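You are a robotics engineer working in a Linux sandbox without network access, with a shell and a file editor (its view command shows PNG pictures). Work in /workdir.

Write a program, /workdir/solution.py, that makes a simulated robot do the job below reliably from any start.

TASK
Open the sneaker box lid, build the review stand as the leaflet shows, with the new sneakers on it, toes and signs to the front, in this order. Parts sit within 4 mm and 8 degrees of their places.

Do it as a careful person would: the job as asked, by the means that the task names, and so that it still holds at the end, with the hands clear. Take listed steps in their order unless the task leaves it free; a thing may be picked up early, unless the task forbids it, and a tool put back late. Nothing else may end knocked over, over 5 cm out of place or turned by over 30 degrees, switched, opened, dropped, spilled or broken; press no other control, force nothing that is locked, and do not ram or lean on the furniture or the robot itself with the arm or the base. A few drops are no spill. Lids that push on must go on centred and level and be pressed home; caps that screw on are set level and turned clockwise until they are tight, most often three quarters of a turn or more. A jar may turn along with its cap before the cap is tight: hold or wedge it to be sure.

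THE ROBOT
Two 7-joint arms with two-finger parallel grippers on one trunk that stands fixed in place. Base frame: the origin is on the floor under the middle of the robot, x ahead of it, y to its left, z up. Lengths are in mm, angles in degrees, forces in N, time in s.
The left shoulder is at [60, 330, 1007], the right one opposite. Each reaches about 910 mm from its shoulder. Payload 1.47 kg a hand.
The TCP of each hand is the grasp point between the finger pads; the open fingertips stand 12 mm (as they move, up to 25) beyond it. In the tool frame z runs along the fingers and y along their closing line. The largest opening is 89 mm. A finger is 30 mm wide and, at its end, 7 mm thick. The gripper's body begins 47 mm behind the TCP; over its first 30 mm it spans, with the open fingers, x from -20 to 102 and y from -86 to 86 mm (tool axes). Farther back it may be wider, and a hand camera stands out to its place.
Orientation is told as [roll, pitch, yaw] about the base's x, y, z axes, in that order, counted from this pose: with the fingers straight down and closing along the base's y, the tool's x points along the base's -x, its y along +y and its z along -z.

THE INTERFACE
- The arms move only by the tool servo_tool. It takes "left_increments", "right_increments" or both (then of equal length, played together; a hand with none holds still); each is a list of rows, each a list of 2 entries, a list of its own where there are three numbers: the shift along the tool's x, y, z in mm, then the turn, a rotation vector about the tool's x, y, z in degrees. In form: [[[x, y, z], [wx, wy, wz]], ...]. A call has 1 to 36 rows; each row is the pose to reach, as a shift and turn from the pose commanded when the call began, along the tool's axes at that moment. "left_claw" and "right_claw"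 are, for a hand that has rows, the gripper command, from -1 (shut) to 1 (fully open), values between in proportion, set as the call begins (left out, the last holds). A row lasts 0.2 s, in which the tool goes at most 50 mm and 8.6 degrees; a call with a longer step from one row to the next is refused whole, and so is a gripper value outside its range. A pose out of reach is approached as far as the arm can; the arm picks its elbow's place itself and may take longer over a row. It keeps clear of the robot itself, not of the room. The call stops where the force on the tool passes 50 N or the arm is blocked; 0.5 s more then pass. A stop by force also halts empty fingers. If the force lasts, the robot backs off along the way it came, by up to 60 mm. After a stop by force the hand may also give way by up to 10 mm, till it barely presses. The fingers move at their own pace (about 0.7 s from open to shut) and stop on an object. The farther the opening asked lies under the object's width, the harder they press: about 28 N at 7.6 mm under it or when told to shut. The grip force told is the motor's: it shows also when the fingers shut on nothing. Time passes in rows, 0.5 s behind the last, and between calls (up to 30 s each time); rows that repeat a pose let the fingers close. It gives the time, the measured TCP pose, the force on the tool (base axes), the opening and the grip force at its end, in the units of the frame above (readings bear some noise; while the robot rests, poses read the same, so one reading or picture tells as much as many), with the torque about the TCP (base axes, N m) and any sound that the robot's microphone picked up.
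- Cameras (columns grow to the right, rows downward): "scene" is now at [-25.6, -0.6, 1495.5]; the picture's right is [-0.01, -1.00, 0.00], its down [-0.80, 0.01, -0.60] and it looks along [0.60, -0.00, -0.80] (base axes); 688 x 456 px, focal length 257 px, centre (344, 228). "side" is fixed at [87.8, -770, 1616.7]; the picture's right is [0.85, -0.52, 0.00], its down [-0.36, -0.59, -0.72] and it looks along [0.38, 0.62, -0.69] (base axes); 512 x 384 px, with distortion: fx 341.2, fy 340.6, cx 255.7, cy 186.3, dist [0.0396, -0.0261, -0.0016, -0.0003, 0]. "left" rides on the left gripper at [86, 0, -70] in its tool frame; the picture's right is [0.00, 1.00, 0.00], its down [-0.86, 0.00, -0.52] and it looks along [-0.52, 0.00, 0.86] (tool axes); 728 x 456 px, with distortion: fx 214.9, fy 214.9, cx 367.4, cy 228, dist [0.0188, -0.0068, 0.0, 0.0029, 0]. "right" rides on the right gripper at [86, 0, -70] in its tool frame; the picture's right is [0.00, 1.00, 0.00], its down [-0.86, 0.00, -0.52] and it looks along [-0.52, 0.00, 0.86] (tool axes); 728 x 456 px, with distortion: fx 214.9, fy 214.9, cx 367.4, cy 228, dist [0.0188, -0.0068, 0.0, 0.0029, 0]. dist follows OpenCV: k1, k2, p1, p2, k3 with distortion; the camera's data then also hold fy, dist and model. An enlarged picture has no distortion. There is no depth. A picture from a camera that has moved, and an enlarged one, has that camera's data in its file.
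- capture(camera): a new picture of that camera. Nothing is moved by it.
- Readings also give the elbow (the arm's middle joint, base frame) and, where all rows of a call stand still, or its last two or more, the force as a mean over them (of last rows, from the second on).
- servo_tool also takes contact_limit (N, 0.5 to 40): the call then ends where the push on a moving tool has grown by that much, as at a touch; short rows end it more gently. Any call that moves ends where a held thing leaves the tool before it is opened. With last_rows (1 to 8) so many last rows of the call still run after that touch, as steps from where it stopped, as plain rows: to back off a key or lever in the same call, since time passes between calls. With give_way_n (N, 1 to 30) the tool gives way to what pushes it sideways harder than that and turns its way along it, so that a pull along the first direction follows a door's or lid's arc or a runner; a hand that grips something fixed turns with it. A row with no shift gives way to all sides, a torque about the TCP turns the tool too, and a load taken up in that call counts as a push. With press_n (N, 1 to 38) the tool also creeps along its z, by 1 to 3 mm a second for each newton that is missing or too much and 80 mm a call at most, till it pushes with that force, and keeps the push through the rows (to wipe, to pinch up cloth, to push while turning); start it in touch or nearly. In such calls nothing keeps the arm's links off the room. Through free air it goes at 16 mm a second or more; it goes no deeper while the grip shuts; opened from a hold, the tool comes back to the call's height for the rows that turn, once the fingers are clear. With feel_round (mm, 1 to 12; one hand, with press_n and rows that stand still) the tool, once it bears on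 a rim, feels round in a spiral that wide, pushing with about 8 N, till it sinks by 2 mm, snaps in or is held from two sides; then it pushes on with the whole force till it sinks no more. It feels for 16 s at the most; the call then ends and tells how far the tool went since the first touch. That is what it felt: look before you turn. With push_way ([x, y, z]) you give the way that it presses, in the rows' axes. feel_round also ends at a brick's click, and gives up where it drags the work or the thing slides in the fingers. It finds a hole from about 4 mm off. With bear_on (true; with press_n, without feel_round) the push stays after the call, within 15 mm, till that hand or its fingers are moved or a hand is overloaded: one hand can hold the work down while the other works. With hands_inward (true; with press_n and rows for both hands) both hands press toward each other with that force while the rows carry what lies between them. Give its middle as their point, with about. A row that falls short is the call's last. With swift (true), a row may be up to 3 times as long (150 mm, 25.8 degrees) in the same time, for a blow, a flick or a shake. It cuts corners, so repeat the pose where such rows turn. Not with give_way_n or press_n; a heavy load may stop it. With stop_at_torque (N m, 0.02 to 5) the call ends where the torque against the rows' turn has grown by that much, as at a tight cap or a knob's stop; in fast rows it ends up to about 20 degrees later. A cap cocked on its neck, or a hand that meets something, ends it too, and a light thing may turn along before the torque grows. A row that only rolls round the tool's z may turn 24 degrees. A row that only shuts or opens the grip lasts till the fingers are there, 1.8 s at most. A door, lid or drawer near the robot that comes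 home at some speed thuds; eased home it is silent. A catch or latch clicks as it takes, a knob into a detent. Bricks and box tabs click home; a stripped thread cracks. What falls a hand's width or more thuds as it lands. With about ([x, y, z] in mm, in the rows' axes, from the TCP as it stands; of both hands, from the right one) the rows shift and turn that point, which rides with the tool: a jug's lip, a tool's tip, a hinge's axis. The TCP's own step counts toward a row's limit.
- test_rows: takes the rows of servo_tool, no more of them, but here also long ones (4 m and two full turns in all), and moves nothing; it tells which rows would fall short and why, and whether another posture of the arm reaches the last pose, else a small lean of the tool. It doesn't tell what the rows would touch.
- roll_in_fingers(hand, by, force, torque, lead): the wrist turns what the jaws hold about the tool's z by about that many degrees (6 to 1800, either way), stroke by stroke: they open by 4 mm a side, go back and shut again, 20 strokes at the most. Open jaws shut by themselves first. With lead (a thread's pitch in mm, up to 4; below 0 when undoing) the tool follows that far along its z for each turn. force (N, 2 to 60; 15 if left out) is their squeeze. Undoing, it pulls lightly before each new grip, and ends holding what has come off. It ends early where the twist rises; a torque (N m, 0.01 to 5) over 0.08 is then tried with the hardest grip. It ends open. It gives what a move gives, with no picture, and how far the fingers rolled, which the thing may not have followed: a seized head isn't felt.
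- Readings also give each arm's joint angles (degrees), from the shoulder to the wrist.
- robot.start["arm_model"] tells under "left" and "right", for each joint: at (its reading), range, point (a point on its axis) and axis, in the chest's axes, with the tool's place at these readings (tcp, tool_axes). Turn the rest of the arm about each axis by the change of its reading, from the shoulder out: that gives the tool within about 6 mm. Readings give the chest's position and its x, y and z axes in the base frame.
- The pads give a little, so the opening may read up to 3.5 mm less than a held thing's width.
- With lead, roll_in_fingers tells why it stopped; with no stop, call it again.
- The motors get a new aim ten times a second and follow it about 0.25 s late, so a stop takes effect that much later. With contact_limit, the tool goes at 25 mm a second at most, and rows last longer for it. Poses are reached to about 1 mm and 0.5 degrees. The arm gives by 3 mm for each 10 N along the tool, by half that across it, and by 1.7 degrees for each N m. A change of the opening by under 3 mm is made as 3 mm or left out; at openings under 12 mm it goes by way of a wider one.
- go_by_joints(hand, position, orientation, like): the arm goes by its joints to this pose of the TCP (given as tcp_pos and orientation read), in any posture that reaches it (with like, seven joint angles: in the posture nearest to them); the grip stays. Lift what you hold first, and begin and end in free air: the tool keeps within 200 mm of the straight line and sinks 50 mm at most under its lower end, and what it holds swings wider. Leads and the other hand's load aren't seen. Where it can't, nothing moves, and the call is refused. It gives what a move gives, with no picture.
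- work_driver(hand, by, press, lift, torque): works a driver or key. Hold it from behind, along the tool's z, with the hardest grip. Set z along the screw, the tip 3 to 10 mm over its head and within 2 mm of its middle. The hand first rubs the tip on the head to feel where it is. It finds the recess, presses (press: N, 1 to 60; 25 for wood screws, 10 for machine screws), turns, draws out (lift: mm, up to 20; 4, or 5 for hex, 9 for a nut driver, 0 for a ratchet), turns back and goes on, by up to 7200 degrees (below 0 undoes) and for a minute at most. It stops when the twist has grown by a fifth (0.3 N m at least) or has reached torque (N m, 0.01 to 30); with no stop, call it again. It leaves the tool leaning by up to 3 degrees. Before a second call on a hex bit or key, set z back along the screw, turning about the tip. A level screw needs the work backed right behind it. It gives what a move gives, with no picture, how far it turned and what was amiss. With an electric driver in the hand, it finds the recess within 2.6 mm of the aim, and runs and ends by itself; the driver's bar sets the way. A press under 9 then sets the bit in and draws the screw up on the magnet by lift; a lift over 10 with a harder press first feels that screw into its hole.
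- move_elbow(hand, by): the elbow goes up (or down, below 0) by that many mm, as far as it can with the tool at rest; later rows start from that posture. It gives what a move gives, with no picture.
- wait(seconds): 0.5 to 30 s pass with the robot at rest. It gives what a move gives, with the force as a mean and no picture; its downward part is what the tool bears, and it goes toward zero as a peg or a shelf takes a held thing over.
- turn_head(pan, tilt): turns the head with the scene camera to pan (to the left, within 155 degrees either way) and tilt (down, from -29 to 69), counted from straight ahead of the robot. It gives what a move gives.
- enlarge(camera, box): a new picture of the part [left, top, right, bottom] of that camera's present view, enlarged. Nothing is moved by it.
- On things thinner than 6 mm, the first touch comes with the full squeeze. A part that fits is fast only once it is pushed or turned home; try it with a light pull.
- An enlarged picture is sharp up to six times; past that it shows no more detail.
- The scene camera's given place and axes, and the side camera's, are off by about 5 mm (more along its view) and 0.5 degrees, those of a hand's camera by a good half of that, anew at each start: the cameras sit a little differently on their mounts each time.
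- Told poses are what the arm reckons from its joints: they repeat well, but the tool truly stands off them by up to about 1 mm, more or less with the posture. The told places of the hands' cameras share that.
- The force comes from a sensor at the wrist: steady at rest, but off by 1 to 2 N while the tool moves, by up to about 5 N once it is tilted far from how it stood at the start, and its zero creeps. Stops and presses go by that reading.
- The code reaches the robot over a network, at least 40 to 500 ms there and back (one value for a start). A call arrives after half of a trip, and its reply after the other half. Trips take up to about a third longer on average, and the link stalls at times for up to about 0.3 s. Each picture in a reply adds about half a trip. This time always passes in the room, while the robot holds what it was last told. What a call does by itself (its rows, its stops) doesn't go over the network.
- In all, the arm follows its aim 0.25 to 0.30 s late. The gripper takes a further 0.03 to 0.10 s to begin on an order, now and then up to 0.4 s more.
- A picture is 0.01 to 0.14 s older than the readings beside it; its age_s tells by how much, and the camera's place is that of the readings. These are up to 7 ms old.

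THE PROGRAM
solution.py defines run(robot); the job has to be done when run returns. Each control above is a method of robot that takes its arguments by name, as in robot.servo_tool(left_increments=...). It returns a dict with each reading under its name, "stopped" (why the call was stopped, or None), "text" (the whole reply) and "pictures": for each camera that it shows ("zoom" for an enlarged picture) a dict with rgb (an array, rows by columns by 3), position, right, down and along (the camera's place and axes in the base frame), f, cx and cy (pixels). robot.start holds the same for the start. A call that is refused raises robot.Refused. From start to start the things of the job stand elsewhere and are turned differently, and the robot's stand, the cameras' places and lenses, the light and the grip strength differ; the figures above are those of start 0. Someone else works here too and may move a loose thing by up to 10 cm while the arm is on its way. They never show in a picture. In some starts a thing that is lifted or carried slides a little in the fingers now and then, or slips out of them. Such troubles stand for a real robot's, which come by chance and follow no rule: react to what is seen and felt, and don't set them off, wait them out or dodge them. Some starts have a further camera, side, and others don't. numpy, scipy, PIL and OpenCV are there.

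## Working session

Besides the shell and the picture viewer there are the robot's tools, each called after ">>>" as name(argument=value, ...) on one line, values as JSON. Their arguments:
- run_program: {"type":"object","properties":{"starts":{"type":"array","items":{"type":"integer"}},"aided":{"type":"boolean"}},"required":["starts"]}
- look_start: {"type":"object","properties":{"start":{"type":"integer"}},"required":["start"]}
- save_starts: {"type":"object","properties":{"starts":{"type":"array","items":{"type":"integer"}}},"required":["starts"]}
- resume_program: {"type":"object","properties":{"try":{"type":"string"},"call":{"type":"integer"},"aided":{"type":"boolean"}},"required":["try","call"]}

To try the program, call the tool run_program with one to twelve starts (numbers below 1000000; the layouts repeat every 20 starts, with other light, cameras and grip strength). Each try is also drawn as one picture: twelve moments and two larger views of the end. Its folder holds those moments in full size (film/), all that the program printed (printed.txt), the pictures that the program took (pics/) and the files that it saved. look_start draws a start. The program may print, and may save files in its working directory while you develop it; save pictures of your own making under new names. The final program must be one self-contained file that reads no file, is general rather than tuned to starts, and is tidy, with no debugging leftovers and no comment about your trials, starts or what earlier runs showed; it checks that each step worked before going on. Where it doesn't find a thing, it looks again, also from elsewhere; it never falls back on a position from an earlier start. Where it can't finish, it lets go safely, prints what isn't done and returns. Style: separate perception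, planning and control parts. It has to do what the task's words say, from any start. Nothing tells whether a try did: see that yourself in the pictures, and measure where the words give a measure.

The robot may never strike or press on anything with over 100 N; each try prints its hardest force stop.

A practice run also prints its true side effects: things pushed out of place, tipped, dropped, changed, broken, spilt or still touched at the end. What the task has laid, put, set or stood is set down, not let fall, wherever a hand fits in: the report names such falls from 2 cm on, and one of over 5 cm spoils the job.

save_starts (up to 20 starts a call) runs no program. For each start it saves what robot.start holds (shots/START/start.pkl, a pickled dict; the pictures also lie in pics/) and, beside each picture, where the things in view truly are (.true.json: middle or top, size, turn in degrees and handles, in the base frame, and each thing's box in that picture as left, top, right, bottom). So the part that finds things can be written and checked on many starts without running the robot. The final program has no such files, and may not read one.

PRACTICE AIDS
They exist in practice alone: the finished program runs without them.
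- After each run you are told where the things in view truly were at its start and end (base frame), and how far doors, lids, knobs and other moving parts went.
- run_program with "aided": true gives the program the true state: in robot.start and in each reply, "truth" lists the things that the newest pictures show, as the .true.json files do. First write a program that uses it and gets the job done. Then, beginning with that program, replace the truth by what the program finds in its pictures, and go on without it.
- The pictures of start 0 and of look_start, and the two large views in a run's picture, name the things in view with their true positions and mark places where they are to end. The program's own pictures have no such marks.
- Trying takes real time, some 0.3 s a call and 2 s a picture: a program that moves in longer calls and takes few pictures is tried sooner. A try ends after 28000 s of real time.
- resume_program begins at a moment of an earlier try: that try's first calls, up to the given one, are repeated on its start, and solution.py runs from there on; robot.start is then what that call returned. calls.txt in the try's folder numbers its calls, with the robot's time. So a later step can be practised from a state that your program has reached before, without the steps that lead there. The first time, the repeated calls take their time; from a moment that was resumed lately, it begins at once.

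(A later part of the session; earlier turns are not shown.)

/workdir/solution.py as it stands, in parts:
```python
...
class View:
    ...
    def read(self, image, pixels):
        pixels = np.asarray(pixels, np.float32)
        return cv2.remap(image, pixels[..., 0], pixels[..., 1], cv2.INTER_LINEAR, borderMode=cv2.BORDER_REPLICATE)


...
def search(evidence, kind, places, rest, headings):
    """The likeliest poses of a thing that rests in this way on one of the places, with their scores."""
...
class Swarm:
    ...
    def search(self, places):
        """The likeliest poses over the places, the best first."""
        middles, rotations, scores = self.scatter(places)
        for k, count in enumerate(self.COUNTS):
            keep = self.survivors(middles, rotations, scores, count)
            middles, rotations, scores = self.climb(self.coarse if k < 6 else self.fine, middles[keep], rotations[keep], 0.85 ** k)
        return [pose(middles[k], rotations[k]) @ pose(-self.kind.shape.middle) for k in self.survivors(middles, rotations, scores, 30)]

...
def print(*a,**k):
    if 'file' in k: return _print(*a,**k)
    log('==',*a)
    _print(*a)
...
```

```bash
cd /workdir && cat src/g_control.py
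```

```text
# ======================================================================================
# Control: the hands
# ======================================================================================

TOOL_AT_ZERO = np.diag([-1.0, 1.0, -1.0])


class Trouble(Exception):
    """A step did not go as it should."""


class Hopeless(Exception):
    """Trying again won't help."""


class Link:
    """The robot, with its newest readings."""

    def __init__(self, robot):
        self.robot, self.readings = robot, dict(robot.start)

    def call(self, name, **arguments):
        try:
            reply = getattr(self.robot, name)(**arguments)
        except self.robot.Refused as refusal:
            raise Trouble(f"the robot refused: {refusal}") from refusal
        self.readings.update({key: value for key, value in reply.items() if key != "pictures"})
        return reply


class Hand:
    """One arm with its gripper. The load is the part that it holds, the hold that part's pose in the tool's frame."""

    def __init__(self, link, side):
        self.link, self.side = link, side
        chest = pose(link.readings["chest position"], np.transpose(link.readings["chest axes"]))
        self.arm = Arm(link.readings["arm_model"][side], chest)
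        self.home = pose((400, np.copysign(400, self.arm.shoulder[1]), 1120), hand_axes(0))
        self.load = self.hold = self.grasp = None
        self.has_missed = False

    def reading(self, name):
        return np.array(self.link.readings[f"{self.side}_{name}"], float)

    @property
    def frame(self):
        axes = Rotation.from_euler("xyz", self.reading("orientation"), degrees=True).as_matrix()
        return pose(self.reading("tcp_pos"), axes @ TOOL_AT_ZERO)

    @property
    def gap(self):
        return float(np.clip(self.reading("finger_gap"), 0, FULL_GAP))

    def points(self, gap=None):
        """Points on the hand, as it is and at another opening, and on its load, which may slide down a little."""
        points = [hand_points(one) for one in {round(self.gap), round(self.gap if gap is None else gap)}]
        if self.load:
            points += [apply(self.hold, self.load.kind.skin) - slide * self.frame[2, :3] for slide in (0, 10)]
        return np.vstack(points)

    def grips(self, width):
        return max(0.83 * width - 3, 1.2) < self.gap < 1.05 * width + 3.5

    def rows(self, path):
        back, rows, last = inverse(self.frame), [], np.zeros(3)
        for frame in path:
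            twist = turn_vector(back @ frame)
            last = min(twist, twist - 360 * unit(twist), key=lambda option: np.linalg.norm(option - last))
            rows.append([(back @ frame)[:3, 3].tolist(), last.tolist()])
        return {f"{self.side}_increments": rows}

    def play(self, path, gap=None, **options):
        """Runs through the poses; tells why the arm stopped, if it did."""
        if gap is not None:
            options[f"{self.side}_claw"] = float(np.clip(2 * gap / FULL_GAP - 1, -1, 1))
        while path:
            path = evenly([self.frame, path[0]], 49, 8.4) + path[1:]
            stopped = self.link.call("servo_tool", **self.rows(path[:36]), **options)["stopped"]
            if self.load and not self.grips(self.grasp.width):
                raise Trouble(f"the {self.load.kind.name} slipped out")
            if stopped:
                return stopped
            path = path[36:]
        return None

    def slide(self, goal, step=30.0, **options):
        return self.play(evenly([self.frame, goal], step) + [goal], **options)

    def travel(self, path, gap=None):
        """Runs through free air and settles on the last pose."""
        stopped = self.play(path + path[-1:], gap)
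        if not stopped and np.any(np.array(apart(self.frame, path[-1])) > (0.8, 0.5)):
            stopped = self.slide(path[-1])
        if stopped or np.any(np.array(apart(self.frame, path[-1])) > (4, 3)):
            raise Trouble(f"the {self.side} hand did not arrive: {stopped or 'out of reach'}")

    def can_follow(self, path):
        sparse = path[:-1][::len(path) // 35 + 1] + path[-1:]
        return not self.link.call("test_rows", **self.rows(sparse)).get(f"{self.side} hand would fall short")

    def unwind(self):
        """Goes home by the joints, into the plain posture there, if the robot finds a way."""
        joints = self.arm.solve([self.home])[0][0]
        if np.abs(joints - self.reading("joint angles")).max() > 20:
            orientation = Rotation.from_matrix(self.home[:3, :3] @ TOOL_AT_ZERO).as_euler("xyz", degrees=True)
            with contextlib.suppress(Trouble):
                self.link.call("go_by_joints", hand=self.side, position=self.home[:3, 3].tolist(),
                               orientation=orientation.tolist(), like=joints.tolist())

    def set_gap(self, gap):
        self.play([self.frame], gap)

    def skimming(self, tool, width):
        """Touches the top that a thin part lies on; gives the pose in which the fingers, as they shut and stretch, just reach it."""
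        stretch = np.ptp([apply(tool, hand_points(round(gap)))[:, 2].min() for gap in (self.gap, width)])
        touched = self.slide(raised(tool, -stretch - 8), 2.5, contact_limit=4)
        found = raised(self.frame, stretch)
        return found if touched and found[2, 3] < tool[2, 3] + 2.5 else tool

    def pinch(self, near, tool, grasp):
        """Comes by way of a near pose with open fingers, and shuts them on a part."""
        self.travel(evenly([self.frame, near], 20))
        if grasp.shallow:
            tool = self.skimming(tool, grasp.width)
        self.slide(tool, 5, contact_limit=5)
        if apart(self.frame, tool)[0] > 2.5:
            raise Trouble("the fingers met something on their way")
        self.set_gap(max(grasp.width - 12, 0) if grasp.shallow else 0)
        if not self.grips(grasp.width):
            raise Trouble(f"the fingers shut to {self.gap:.0f} mm instead of {grasp.width:.0f}")

    def take_on(self, thing, grasp):
        self.load, self.hold, self.grasp, self.has_missed = thing, inverse(grasp.tool), grasp, False

    def lift(self):
        start, free, high = (raised(self.frame, height) for height in (0, 24, 45))
        self.travel(evenly([start, free], 4) + evenly([free, high], 10))

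    def height_over(self, goal):
        return self.frame[2, 3] - goal[2, 3]

    def sink(self, goal):
        """Goes level to above the goal, and straight down until the load bears on something."""
        self.travel(evenly([self.frame, raised(goal, self.height_over(goal))], 8))
        self.push(goal)

    def push(self, goal):
        last = np.inf
        while 2.5 < self.height_over(goal) < last - 0.7:
            last = self.height_over(goal)
            self.slide(raised(self.frame, -14 - last), 2.5, contact_limit=6)

    def sound(self, goal, depth):
        """Touches down beside a hole to learn how low the load hangs; gives the goal as that corrects it."""
        beside = shifted(goal, 10 * unit(goal[:3, 1] * [1, 1, 0]) + depth * EZ)
        height = max(self.height_over(beside), 20)
        self.travel(evenly([self.frame, raised(self.frame, height - self.height_over(beside)), raised(beside, height)], 8))
        touched = self.slide(raised(beside, -45), 2.5, contact_limit=5)
        lower = self.height_over(beside) if touched else 0
        self.hold = inverse(self.frame) @ raised(self.frame @ self.hold, -lower)
        self.slide(raised(self.frame, 10), 5)
        return raised(goal, lower)

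    def let_down(self, goal, depth):
        """Lowers the load until it stands, in a hole of this depth; tells whether it does, and else lifts it again."""
        has_slid = apart(self.hold, inverse(self.grasp.tool))[0] > 5
        if depth and (self.has_missed or has_slid or self.load.kind in BARS):
            goal = self.sound(goal, depth)
        self.sink(goal)
        if depth and self.height_over(goal) > max(depth - 6, 7):
            self.play([self.frame] * 12, press_n=8, push_way=(-self.frame[2, :3]).tolist(), feel_round=5)
            self.push(goal)
        stands = self.height_over(goal) < (20 if self.has_missed and not depth else 7)
        if not stands:
            self.has_missed = True
            self.slide(raised(self.frame, depth + 20), 8)
        return stands

    def let_go(self):
        """Opens the fingers; gives back the part, in the pose that it had in them."""
        thing, self.load = self.load, None
        thing.frame = self.frame @ self.hold
        self.set_gap(self.grasp.opening)
        return thing


class Body:
    """Both arms: one works while the other waits at its side."""

    def __init__(self, hands, planner):
        self.hands, self.planner = hands, planner

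    def park(self, side):
        hand = self.hands[side]
        path = self.planner.route(side, hand.frame, hand.home, hand.points())
        if path and hand.can_follow(path):
            hand.travel(path)
        else:
            hand.slide(raised(hand.frame, max(1080 - hand.frame[2, 3], 0)))
        hand.unwind()
        self.planner.working = None

    @contextlib.contextmanager
    def beside(self, hand):
        """Leaves a laden arm where it is, as a thing to keep clear of, while the other one moves."""
        members = [(hand_shape(round(hand.gap)), hand.frame), (hand.load.kind.shape, hand.frame @ hand.hold),
                   (hand.arm.shape(hand.reading("joint angles")), np.eye(4))]
        standing, self.planner.working = [self.planner.world.add(Kind("arm", shape), frame) for shape, frame in members], None
        try:
            yield
        finally:
            self.planner.world.things, self.planner.working = self.planner.world.others(*standing), hand.side

    def withdraw(self, hand, path, holder):
        """Takes an open hand along a path away from the part that the holder has, and parks it."""
        with self.beside(holder):
            hand.play(evenly([hand.frame] + path, 10))
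            self.park(hand.side)

    def pass_on(self, giver, taker, grasp):
        """The taker comes for the part that the giver holds out; the hand that ends up empty withdraws."""
        part = giver.frame @ giver.hold
        coming, going = ([part @ tool for tool in one.path] for one in (grasp, giver.grasp.at(inverse(giver.hold))))
        with self.beside(giver):
            self.go(taker.side, coming[-1], grasp.opening, coming[-2::-1])
        try:
            taker.pinch(coming[2], coming[0], grasp)
        except Trouble:
            taker.set_gap(grasp.opening)
            self.withdraw(taker, coming[2:], giver)
            raise
        taker.take_on(giver.let_go(), grasp)
        self.withdraw(giver, going, taker)

    def go(self, side, goal, gap=None, onward=()):
        """Takes a hand to a pose, in a posture from which it can go on through the onward poses."""
        hand = self.hands[side]
        if self.planner.working not in (None, side):
            self.park(self.planner.working)
        for _ in range(2):
            path = self.planner.route(side, hand.frame, goal, hand.points(gap))
            if path and hand.can_follow(path + list(onward)):
                self.planner.working = side
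                hand.travel(path, gap)
                return hand
            self.park(side)
        raise Trouble(f"the {side} hand finds no way")
```

```bash
cd /workdir && sed -n 1,270p src/h_job.py
```

```text
# ======================================================================================
# The job: looking about
# ======================================================================================

class Scout:
    """Moves the cameras about to find things and to measure them."""

    ANGLES = ((-60, 15), (60, 15), (0, 40), (-90, 35), (90, 35), (0, 10))
    WORKSPACE = np.array([620.0, 0, 750])
    ZONES = ((50, -310, 0), (50, 30, 0), (50, 370, 0))
    PLAIN, PROVEN = 0.62, 0.55

    def __init__(self, eyes, world, planner, body):
        self.eyes, self.world, self.planner, self.body = eyes, world, planner, body

    def nearer_side(self, target):
        laden = [side for side, hand in self.body.hands.items() if hand.load]
        return laden[0] if laden else "left" if target[1] > 120 else "right"

    def view_from(self, side, target, distance, angles, half):
        hand = self.body.hands[side]
        gap = None if hand.load else FULL_GAP
        tool = self.planner.viewpoint(side, target, distance, *angles, hand.points(gap))
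        if tool is not None:
            self.body.go(side, tool, gap)
        return self.eyes.look(side, target, half)

    def rounds(self, target, half, side=None):
        """Yields views of a place, the head's and two of a hand's, and each time one from another angle."""
        side, views = side or self.nearer_side(target), []
        for angles in self.ANGLES:
            views = views[-1:] + [self.view_from(side, target, max(1.5 * half, 300), angles, half)]
            if len(views) == 2:
                yield views + [self.eyes.look("scene", target, half)]

    def find_fixture(self, kind, views, spots, height, headings, least):
        """The pose of a large thing: from the views at hand, or else from the hands' cameras as well."""
        places = np.c_[spots, np.full(len(spots), height)]
        for views in itertools.chain([views], self.rounds(self.WORKSPACE, 420)):
            fits = [fit for fit in self.world.fits(views, kind, places, [np.eye(4)], headings) if fit.score > least]
            if fits:
                return max(fits, key=lambda fit: fit.score * fit.count ** 0.5).frame
        raise Hopeless(f"the {kind.name} is not to be seen")

    def calibrate(self, side):
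        """Measures the base and the mount of a hand's camera together, starting from what each view tells alone."""
        base, mounts = self.world.of(BASE)[0], self.eyes.mounts
        for twist in (75, 60, 90):
            mounts.pop(side, None)
            views, spots = [], []
            for angles in ((twist, 5), (0, 15), (-twist, 5)):
                views.append(self.view_from(side, apply(base.frame, BASE_TOP * EZ), 320, angles, 200))
                self.world.track(views[-1:], base, 120)
                spots.append(base.frame[:2, 3])
            slopes = np.vstack([np.c_[np.eye(2), -view.told[:2, :2]] for view in views])
            spot, offset = np.linalg.lstsq(slopes, np.ravel(spots), rcond=0.05)[0].reshape(2, 2)
            starts = [(pose((*spot, BOARD_TOP), base.frame[:3, :3]), pose((*share * offset, depth)))
                      for share in (0, 1) for depth in (-5, 0, 5)]
            fit = fit_mount(views, BASE, self.world.screens(base), FLAT, starts)
            if fit.score > self.world.SURE:
                base.move(fit.frame)
                return views
        raise Hopeless("the base can't be measured")

    def measure_fixtures(self, hand_views, head_views):
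        """Measures the work board by a hand's views, the head's camera by the board and the base, and then the rest."""
        world, mounts = self.world, self.eyes.mounts
        ground = [thing for thing in world.things if thing.kind in GROUND]
        base, box, leaflet = (world.of(kind)[0] for kind in (BASE, BOX, LEAFLET))
        board = fit_about(hand_views, BOARD, ground[0].frame, world.screens(*ground), 7).frame
        for thing in ground:
            thing.frame = board
        both = Kind("base and board", joined([(BASE.shape, base.frame), (BOARD.shape, board)]))
        starts = [(np.eye(4), mount @ pose(rotation=rz(roll))) for mount in (np.eye(4), mounts.get("scene", np.eye(4)))
                  for roll in (-0.6, 0, 0.6)]
        fit_mount(head_views, both, world.screens(base, *ground), FIXED, starts)
        world.track(head_views[:1], box, 30)
        leaflet.frame = fit_about(hand_views + head_views[:1], LEAFLET, leaflet.frame, world.screens(leaflet), 14).frame

    def survey(self):
        world, mounts = self.world, self.eyes.mounts
        self.eyes.face(self.WORKSPACE)
        wide, spots = self.eyes.look("scene", self.WORKSPACE, 420), grid(range(330, 1001, 8), range(-450, 601, 8))
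        for kind, height, headings in ((BOX, BOARD_TOP, range(-40, 41, 5)), (BASE, BOARD_TOP, None), (LEAFLET, BOARD_TOP - 6, range(-30, 31, 3))):
            world.add(kind, self.find_fixture(kind, [wide], spots, height, headings, 0.35))
        base = world.of(BASE)[0]
        rough = base.frame
        views = self.calibrate("right")
        if apart(rough, base.frame)[0] < 40:
            mounts["scene"] = inverse(wide.told) @ base.frame @ inverse(rough) @ wide.frame
        spots = base.frame[:2, 3] + grid(range(-150, 151, 5), range(-330, 331, 5))
        board = self.find_fixture(BOARD, [wide], spots, BOARD_TOP, np.arange(-15, 15.1, 1), 0.2)
        for kind in GROUND:
            world.add(kind, board)
        for k, round_views in enumerate(self.rounds(apply(board, self.ZONES[0]), 260, "right")):
            if k == 0:
                self.measure_fixtures(views + round_views[:2], [wide, round_views[-1]])
                board = world.of(MAT)[0].frame
            places = world.floor(apply(board, grid(range(-180, 290, 3), range(-620, -40, 3), [0]))[:, :2])
            for kind, count in PARTS.items():
                if len(world.of(kind)) < count:
                    rests, tipping = kind.rests[:None if k else 2 if kind is SHORT_POST else 1], kind in (HEEL_REST, TOE_REST)
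                    frames = self.proven(round_views, kind, world.fits(round_views, kind, places, rests, tipping=tipping), tipping)
                    for frame in itertools.islice(frames, count - len(world.of(kind))):
                        world.add(kind, frame)
            if k == 2 or all(len(world.of(kind)) == count for kind, count in PARTS.items()):
                break
        for kind, count in PARTS.items():
            while len(world.of(kind)) < count:
                world.add(kind, self.search_table(kind))
        self.calibrate("left")

    def proven(self, views, kind, fits, tipping):
        """Yields the poses of the fits that lie free, and that are plain to see or else bear a closer look."""
        world = self.world
        for fit in fits[:5]:
            if fit.score > world.FAINT and world.is_free(kind, fit.frame):
                closer, doubt = views, world.doubt(kind, fit.frame) - kind.allowance
                if fit.score < self.PLAIN + doubt:
                    closer = views[:1] + self.glance(views[1].camera, apply(fit.frame, kind.shape.middle), kind.shape.radius + 25)
                    fit = world.settle(closer, kind, fit.frame, tipping=tipping).loosened()
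                if fit.score > self.PROVEN + doubt and world.is_free(kind, fit.frame):
                    yield facing(closer, kind, fit.frame, world.screens())

    def search(self, kind, centre, span):
        """Looks about a place from several angles; yields poses of parts that lie or lean there in any way."""
        places = self.world.floor(centre[:2] + grid(*[np.arange(-span, span + 1, 3)] * 2))
        rounds = self.rounds(centre + 0.3 * kind.shape.radius * EZ, span + 0.8 * kind.shape.radius)
        for views in itertools.islice(rounds, 3 if len(places) else 0):
            yield from self.proven(views, kind, self.world.fallen_fits(views, kind, places), True)

    def search_table(self, kind, first=()):
        """The pose of a part: out of a first search, or else from a look over the table, zone by zone."""
        zones = [self.search(kind, centre, 270) for centre in apply(self.world.of(MAT)[0].frame, self.ZONES)]
        for frame in itertools.chain(first, *zones):
            return frame
        raise Hopeless(f"a {kind.name} is not to be seen")

    def recover(self, thing, loose):
        """Finds a part that is no longer where it was, and the loose ones about it, which it may have struck."""
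        world = self.world
        world.unsure = {thing}
        for floor in world.of(BASE) + world.of(OPEN_BOX):
            if clearance(thing.middle[None], [floor], 100) < 100:
                self.relocate(floor)
        near = [other for other in loose if other is not thing and clearance(thing.middle[None], [other], 130) < 130]
        views = next(self.rounds(thing.middle, 200)) if near else []
        struck = [other for other in near if not world.still_there(views, other)]
        world.unsure.update(struck)
        thing.frame = self.search_table(thing.kind, self.search(thing.kind, thing.middle, 130))
        world.unsure.remove(thing)
        for other in struck:
            other.frame = next(self.search(other.kind, other.middle, 90), other.frame)
            world.unsure.remove(other)

    def relocate(self, thing):
        """Measures a large thing from above, and looks for it nearby if it has been moved."""
        if not any(self.world.track(views, thing, 130) for views in self.rounds(thing.middle, 250)):
            raise Hopeless(f"the {thing.kind.name} is not to be seen")

    def glance(self, side, target, half):
        """Views of a place by a hand, from where it stands, and by the head."""
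        return [self.eyes.look(camera, target, half) for camera in (side, "scene")]

    def on_base(self, views):
        """Measures the base by the hand's views and ties the head's view, the last, to it; tells whether it was seen."""
        base = self.world.of(BASE)[0]
        return any([self.world.confirm(views[:-1], base), self.world.tie(views[-1], base)])


# ======================================================================================
# The job: its steps
# ======================================================================================

class Job:
    """Placed holds the parts by their steps, and lost those that have to be found again.

    The drift is how far beside its aim a sneaker has been seen to come to rest, in the seat's axes.
    """

    TRIES, STROKES, HOVER = 15, 8, 34

    def __init__(self, robot):
        link = Link(robot)
        self.hands = {side: Hand(link, side) for side in SIDES}
        self.world = World()
        self.planner = Planner({side: hand.arm for side, hand in self.hands.items()}, self.world)
        self.body = Body(self.hands, self.planner)
        self.eyes = Eyes(link, self.hands)
        self.scout = Scout(self.eyes, self.world, self.planner, self.body)
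        self.placed, self.lost, self.drift = {}, [], np.zeros(3)
        self.tries = collections.Counter()
        self.opened = self.to_review = False

    @property
    def base(self):
        return self.world.of(BASE)[0]

    @property
    def loose(self):
        return [thing for thing in self.world.others(*self.placed.values()) if thing.kind.grips]

    def tasks(self):
        """What is still to do, the most pressing first, each with an action that brings it nearer."""
        for hand in self.hands.values():
            if hand.load:
                yield f"set down the {hand.load.kind.name}", functools.partial(self.free, hand)
        if self.lost:
            yield f"find the {self.lost[-1].kind.name}", self.find_lost
        if not self.opened:
            yield "open the lid", self.open_lid
        if self.to_review:
            yield "look the stand over", self.review
        steering = "turn the base to the front"
        has_handle = STEPS[0] in self.placed and not any(step.kind in SHOES for step in self.placed)
        if has_handle and self.tries[steering] < self.STROKES and self.planner.base_way(self.base):
            yield steering, self.face_front
        for step in STEPS:
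            if step not in self.placed:
                yield f"place the {step.name}", functools.partial(self.mount, step)

    def run(self):
        for hand in self.hands.values():
            hand.unwind()
        self.scout.survey()
        while task := next(self.tasks(), None):
            name, action = task
            self.tries[name] += 1
            if self.tries[name] > self.TRIES:
                raise Hopeless(f"could not {name}")
            try:
                action()
            except Trouble as trouble:
                print(f"trying to {name}: {trouble}")

    def undone(self):
        askew = self.placed and abs(wrap(heading(self.base.frame) - heading(self.world.of(MAT)[0].frame))) > 20
        return (["the lid"] * (not self.opened) + ["turning the stand to the front"] * bool(askew)
                + [f"the {step.name}" for step in STEPS if step not in self.placed])

    def finish(self):
        """Leaves both hands empty and out of the way."""
        for hand in self.hands.values():
            with contextlib.suppress(Trouble):
                if hand.load:
                    self.free(hand)
            with contextlib.suppress(Trouble):
                if hand.load:
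                    hand.slide(raised(hand.frame, -300), 5, contact_limit=5)
                    self.release(hand)
        with contextlib.suppress(Trouble):
            if self.planner.working:
                self.body.park(self.planner.working)

    def free(self, hand):
        """Notes a load that has slipped out, or sets down one that is still held."""
        if hand.grips(hand.grasp.width):
            hand.slide(raised(hand.frame, 30), 8)
            held = Move(0, hand.load, hand.side, hand.grasp.at(inverse(hand.hold)))
            move = self.planner.set_aside([held], self.world.things)
            self.stage(hand, move.place if move else hand.load.frame)
        else:
            thing = hand.let_go()
            thing.frame = raised(thing.frame, BOARD_TOP - thing.corners[:, 2].min())
            self.world.things.append(thing)
            self.lost.append(thing)
            self.to_review = bool(self.placed)
            hand.slide(raised(hand.frame, 60), 15)
```

```bash
cd /workdir && sed -n 271,520p src/h_job.py
```

```text
    def find_lost(self):
        self.scout.recover(self.lost[-1], self.loose)
        self.lost.pop()

    def open_lid(self):
        """Leads the lid over its hinge; it counts as open once both sneakers are seen in the box."""
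        if self.world.of(BOX):
            box = self.world.of(BOX)[0]
            self.scout.relocate(box)
            side, path = self.planner.lid_stroke(box)
            hand, planned = self.body.go(side, path[0], LID_GAP, path[1:]), box.frame
            self.world.track([self.eyes.look("scene", box.middle, 260)], box, 110)
            if apart(planned, box.frame)[0] > 8:
                return
            stopped = hand.play(evenly([hand.frame] + path[:3], 5) + evenly(path[2:], 20))
            hand.slide(raised(hand.frame, 150) if not stopped else hand.frame @ pose(-60 * EZ))
            box.kind, box.riders = OPEN_BOX, [self.world.add(LID, box.frame @ pose(HINGE, rx(-LID_OPEN)))]
        box, most = self.world.of(OPEN_BOX)[0], 0
        for views in itertools.islice(self.scout.rounds(box.middle, 220), 3):
            self.world.track(views, box, 110)
            places = self.world.floor(apply(box.frame, grid(range(-30, 31, 3), range(-90, 91, 3), [0]))[:, :2])
            most = max(most, self.world.find_pair(views, places))
            if most == 2:
                box.riders += [self.world.of(kind)[0] for kind in SHOES]
                self.opened = True
                return
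        if not most:
            self.world.remove(box.riders[0])
            box.kind = BOX

    def face_front(self):
        """One stroke that turns or draws the base, with the score plate as its handle."""
        base, plate = self.base, self.placed[STEPS[0]]
        way = self.planner.base_way(base)
        pick, count = self.planner.base_stroke(base, plate, way)
        if pick is None:
            raise Trouble("no hand can lead the base")
        grip, planned = inverse(base.frame) @ raised(plate.frame @ pick.grasp.tool, 2), base.frame
        hand = self.body.go(pick.side, pick.grasp.hover(plate, plate.frame @ pick.grasp.tool), pick.grasp.opening)
        if self.world.track([self.eyes.look(pick.side, plate.middle, 130)], base) and apart(planned, base.frame)[0] < 6:
            self.grab(hand, pick)
            hand.play([frame @ grip for frame in way[:count]])
            hand.set_gap(pick.grasp.opening)
            base.move(laid(hand.frame @ inverse(grip), planned))
            hand.slide(raised(hand.frame, 70))
        self.scout.relocate(base)

    def seat_of(self, step):
        """A step's place: on the base, or on top of its post as that truly stands."""
        seat = self.base.frame @ step.seat
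        if len(step.under) == 1:
            post = self.placed[step.under[0]]
            seat[:2, 3] = apply(post.frame, post.kind.shape.high[2] * EZ)[:2]
        return seat

    def mount(self, step):
        """Makes one move toward getting a part into the step's seat."""
        choices = [thing for thing in self.loose if thing.kind is step.kind]
        if any(self.accept(step, thing) for thing in choices):
            return
        move, direct = self.planner.next_move(choices, self.seat_of(step), [thing for thing in self.loose if thing.kind in PARTS])
        if move is None:
            self.planner.banned.clear()
            self.lost += choices
            raise Trouble("no grasp fits")
        twin, tool = inverse(self.seat_of(step)) @ (move.onward or move).place, move.thing.frame @ move.grasp.tool
        try:
            hand = self.take(move)
            if hand and move.onward:
                hand = self.hand_over(hand, move)
            if hand and direct:
                self.insert(hand, step, twin)
                self.check(hand, step, move.thing)
            elif hand:
                self.stage(hand, move.place)
        except Trouble:
            self.planner.banned.append((move.side, tool))
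            raise

    def miss(self, thing):
        self.lost.append(thing)
        self.world.mirages.append((thing.kind, thing.middle))

    def grab(self, hand, move):
        tool = move.thing.frame @ move.grasp.tool
        try:
            hand.pinch(move.grasp.backed_off(tool, 40), tool, move.grasp)
        except Trouble:
            self.miss(move.thing)
            hand.set_gap(move.grasp.opening)
            hand.slide(move.grasp.hover(move.thing, tool), 10)
            raise

    def take(self, move):
        """Picks a part up after a last look; gives the hand, or nothing if the part wasn't where it was planned for."""
        thing, planned = move.thing, move.thing.frame
        tool = planned @ move.grasp.tool
        hand = self.body.go(move.side, move.grasp.hover(thing, tool), move.grasp.opening, [tool])
        if not self.world.track([self.eyes.look(move.side, thing.middle, thing.kind.shape.radius + 35)], thing, least=0.48):
            self.miss(thing)
            raise Trouble(f"the {thing.kind.name} is not seen where it was")
        if np.any(np.array(apart(planned, thing.frame)) > (6, 8)):
            return None
        self.grab(hand, move)
        self.world.remove(thing)
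        hand.take_on(thing, move.grasp)
        hand.lift()
        return hand

    def hand_over(self, giver, move):
        """Holds the load out and lets the other hand take it; gives that hand."""
        taker, kind = self.hands[move.onward.side], giver.load.kind
        self.body.go(giver.side, move.place @ move.grasp.tool)
        self.measure_hold(giver, self.scout.glance(giver.side, apply(move.place, kind.shape.middle), kind.shape.radius + 50))
        if room_between(giver.grasp.at(inverse(giver.hold)), move.onward.grasp) < 1.5:
            raise Trouble("it leaves the other hand no room")
        self.body.pass_on(giver, taker, move.onward.grasp)
        return taker

    def measure_hold(self, hand, views):
        kind = hand.load.kind
        for view in views:
            view.own = [screen for screen in view.own if screen[0] is not kind.shape]
        hold = self.world.fit_held(views, kind, hand.frame, hand.grasp)
        if hold is not None:
            hand.hold = inverse(hand.frame) @ facing(views, kind, hand.frame @ hold, self.world.screens(), 0.25)
            if apart(hold, hand.hold)[1] > 90:
                hand.grasp = hand.grasp.at(inverse(hand.hold) @ hold @ hand.grasp.tool)
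                raise Trouble("its print shows that it is held the wrong way round")

    def insert(self, hand, step, twin):
        """Brings the load over its seat, measures both there, and sets it in."""
        def goal():
            return self.seat_of(step) @ pose(-self.drift * (step.kind in SHOES)) @ twin @ inverse(hand.hold)

        for attempt in range(4):
            aim = goal()
            self.body.go(hand.side, raised(aim, step.depth + self.HOVER), onward=[aim])
            views = self.scout.glance(hand.side, self.seat_of(step)[:3, 3] + 30 * EZ, 150)
            if not self.scout.on_base(views) and attempt == 0:
                self.scout.relocate(self.base)
                continue
            if len(step.under) == 1:
                self.track_step(views, step.under[0], self.placed[step.under[0]])
            self.measure_hold(hand, views)
            if np.any(np.array(apart(raised(aim, min(goal()[2, 3] - aim[2, 3], 0)), goal())) > (8, 8)):
                continue
            if step.kind in SHOES:
                short = shifted(goal(), -6 * self.base.frame[:3, 0])
                hand.travel(evenly([hand.frame, raised(short, step.depth + 10)], 8))
                hand.slide(raised(short, 5), 4, contact_limit=4)
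            if hand.let_down(goal(), 0 if step.kind in SHOES else step.depth):
                self.release(hand)
                self.tries[step] += 1
                return
            self.scout.relocate(self.base)
        raise Trouble("it does not go in")

    def stage(self, hand, place):
        """Sets the load down where it can wait."""
        goal = place @ inverse(hand.hold)
        in_rack = clearance(apply(place, hand.load.kind.skin), self.world.of(RACK)) < -3
        depth = in_rack * (HOLDER_DEPTH if hand.load.kind is PLATE else HOLE_DEPTH)
        self.body.go(hand.side, raised(goal, depth + self.HOVER), onward=[goal])
        self.measure_hold(hand, self.scout.glance(hand.side, place[:3, 3] + 30 * EZ, 120))
        if not hand.let_down(place @ inverse(hand.hold), depth):
            raise Trouble("it does not come to stand")
        thing = hand.load
        self.release(hand)
        thing.frame = laid(thing.frame, place)

    def release(self, hand):
        thing = hand.let_go()
        self.world.things.append(thing)
        hand.slide(hand.grasp.hover(thing, hand.frame), 10)

    def track_step(self, views, step, thing):
        return self.world.track_seated(views, thing, self.seat_of(step), step.play)

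    def check(self, hand, step, thing):
        """Measures a part that has been set in: at a glance where that will do, and else from further angles."""
        half = max(thing.kind.shape.radius + 50, 130)
        glances = [] if step.kind in SHOES else [self.scout.glance(hand.side, thing.middle, half)]
        seen = False
        for views in itertools.chain(glances, itertools.islice(self.scout.rounds(thing.middle, half, hand.side), 2)):
            self.scout.on_base(views)
            if self.track_step(views, step, thing):
                if step.kind in SHOES and not seen:
                    miss = apply(inverse(self.seat_of(step)), thing.frame[:3, 3])
                    self.drift = np.clip(self.drift + 0.6 * miss, (-1, -3, 0), (2, 3, 0))
                if self.accept(step, thing):
                    return
                if seen:
                    break
                seen = True
        if not seen:
            self.lost.append(thing)
        raise Trouble("it is not seen to sit right")

    def sits(self, step, thing):
        """The part's pose, turned to the twin that matches the step's seat, if it is near enough to that seat."""
        seat = self.seat_of(step)
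        frame = min((thing.frame @ twin for twin in thing.kind.twins), key=lambda option: apart(option, seat)[1])
        shift = frame[:3, 3] - seat[:3, 3]
        allowed = min(1.9 + 0.3 * self.tries[step], 3.6) if step.kind in SHOES else 5
        return frame if np.hypot(*shift[:2]) < allowed and abs(shift[2]) < 4 and apart(frame, seat)[1] < 5 else None

    def accept(self, step, thing):
        """Counts a part as placed if it is known to sit in the step's seat."""
        frame = self.sits(step, thing)
        if frame is not None:
            thing.frame, self.placed[step] = frame, thing
            self.base.riders.append(thing)
            self.planner.banned.clear()
            self.to_review = self.to_review or len(self.placed) == len(STEPS)
        return frame is not None

    def review(self):
        """Looks at the parts that bear no others; one that has left its place counts as loose again."""
        doubted = [step for step in self.placed if not any(step in other.under for other in self.placed)]
        for views in itertools.islice(self.scout.rounds(apply(self.base.frame, 110 * EZ), 230), 4):
            self.scout.on_base(views)
            doubted = [step for step in doubted if not self.track_step(views, step, self.placed[step])
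                       or apart(self.placed[step].frame, self.seat_of(step))[0] > (4 if step.kind in SHOES else 5)]
            if not doubted:
                break
        for step in doubted:
            self.lost.append(self.placed.pop(step))
            self.base.riders.remove(self.lost[-1])
        self.to_review = bool(doubted and self.placed)


def run(robot):
    job = Job(robot)
    try:
        job.run()
    except (Trouble, Hopeless) as trouble:
        print("given up:", trouble)
    job.finish()
    left = job.undone()
    print("not done: " + ", ".join(left) if left else "done: the box is open and the stand is built")
```

```bash
cd /workdir && cat src/*.py > solution.py && cp -r src src_040 && python3 - <<'E'
import ast,collections,re
s=open('solution.py').read()
t=ast.parse(s)
defs=[]
for n in ast.walk(t):
    if isinstance(n,(ast.FunctionDef,ast.ClassDef)): defs.append(n.name)
    if isinstance(n,ast.Name) and isinstance(n.ctx,ast.Store): defs.append(n.id)
    if isinstance(n,ast.Attribute) and isinstance(n.ctx,ast.Store): defs.append(n.attr)
    if isinstance(n,(ast.Import,ast.ImportFrom)):
        for a in n.names: defs.append(a.asname or a.name)
uses=collections.Counter()
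for n in ast.walk(t):
    if isinstance(n,ast.Name) and isinstance(n.ctx,ast.Load): uses[n.id]+=1
    if isinstance(n,ast.Attribute) and isinstance(n.ctx,ast.Load): uses[n.attr]+=1
print('unused',sorted({d for d in defs if not uses[d]}))
# unused args
for f in ast.walk(t):
    if isinstance(f,ast.FunctionDef):
        names={n.id for n in ast.walk(f) if isinstance(n,ast.Name)}
        for a in f.args.args:
            if a.arg not in names and a.arg!='self': print('arg',f.name,a.arg)
print([l for l in s.splitlines() if re.search(r'open\(|truth|imwrite|\.save|pickle|sleep|spy|TODO',l)])
print(max(map(len,s.splitlines())), len(s.splitlines()))
E
md5sum solution.py
```

```text
unused ['_', '__init__']
[]
147 2513
ab64de2aa90642a353296f75350bc444  solution.py
```

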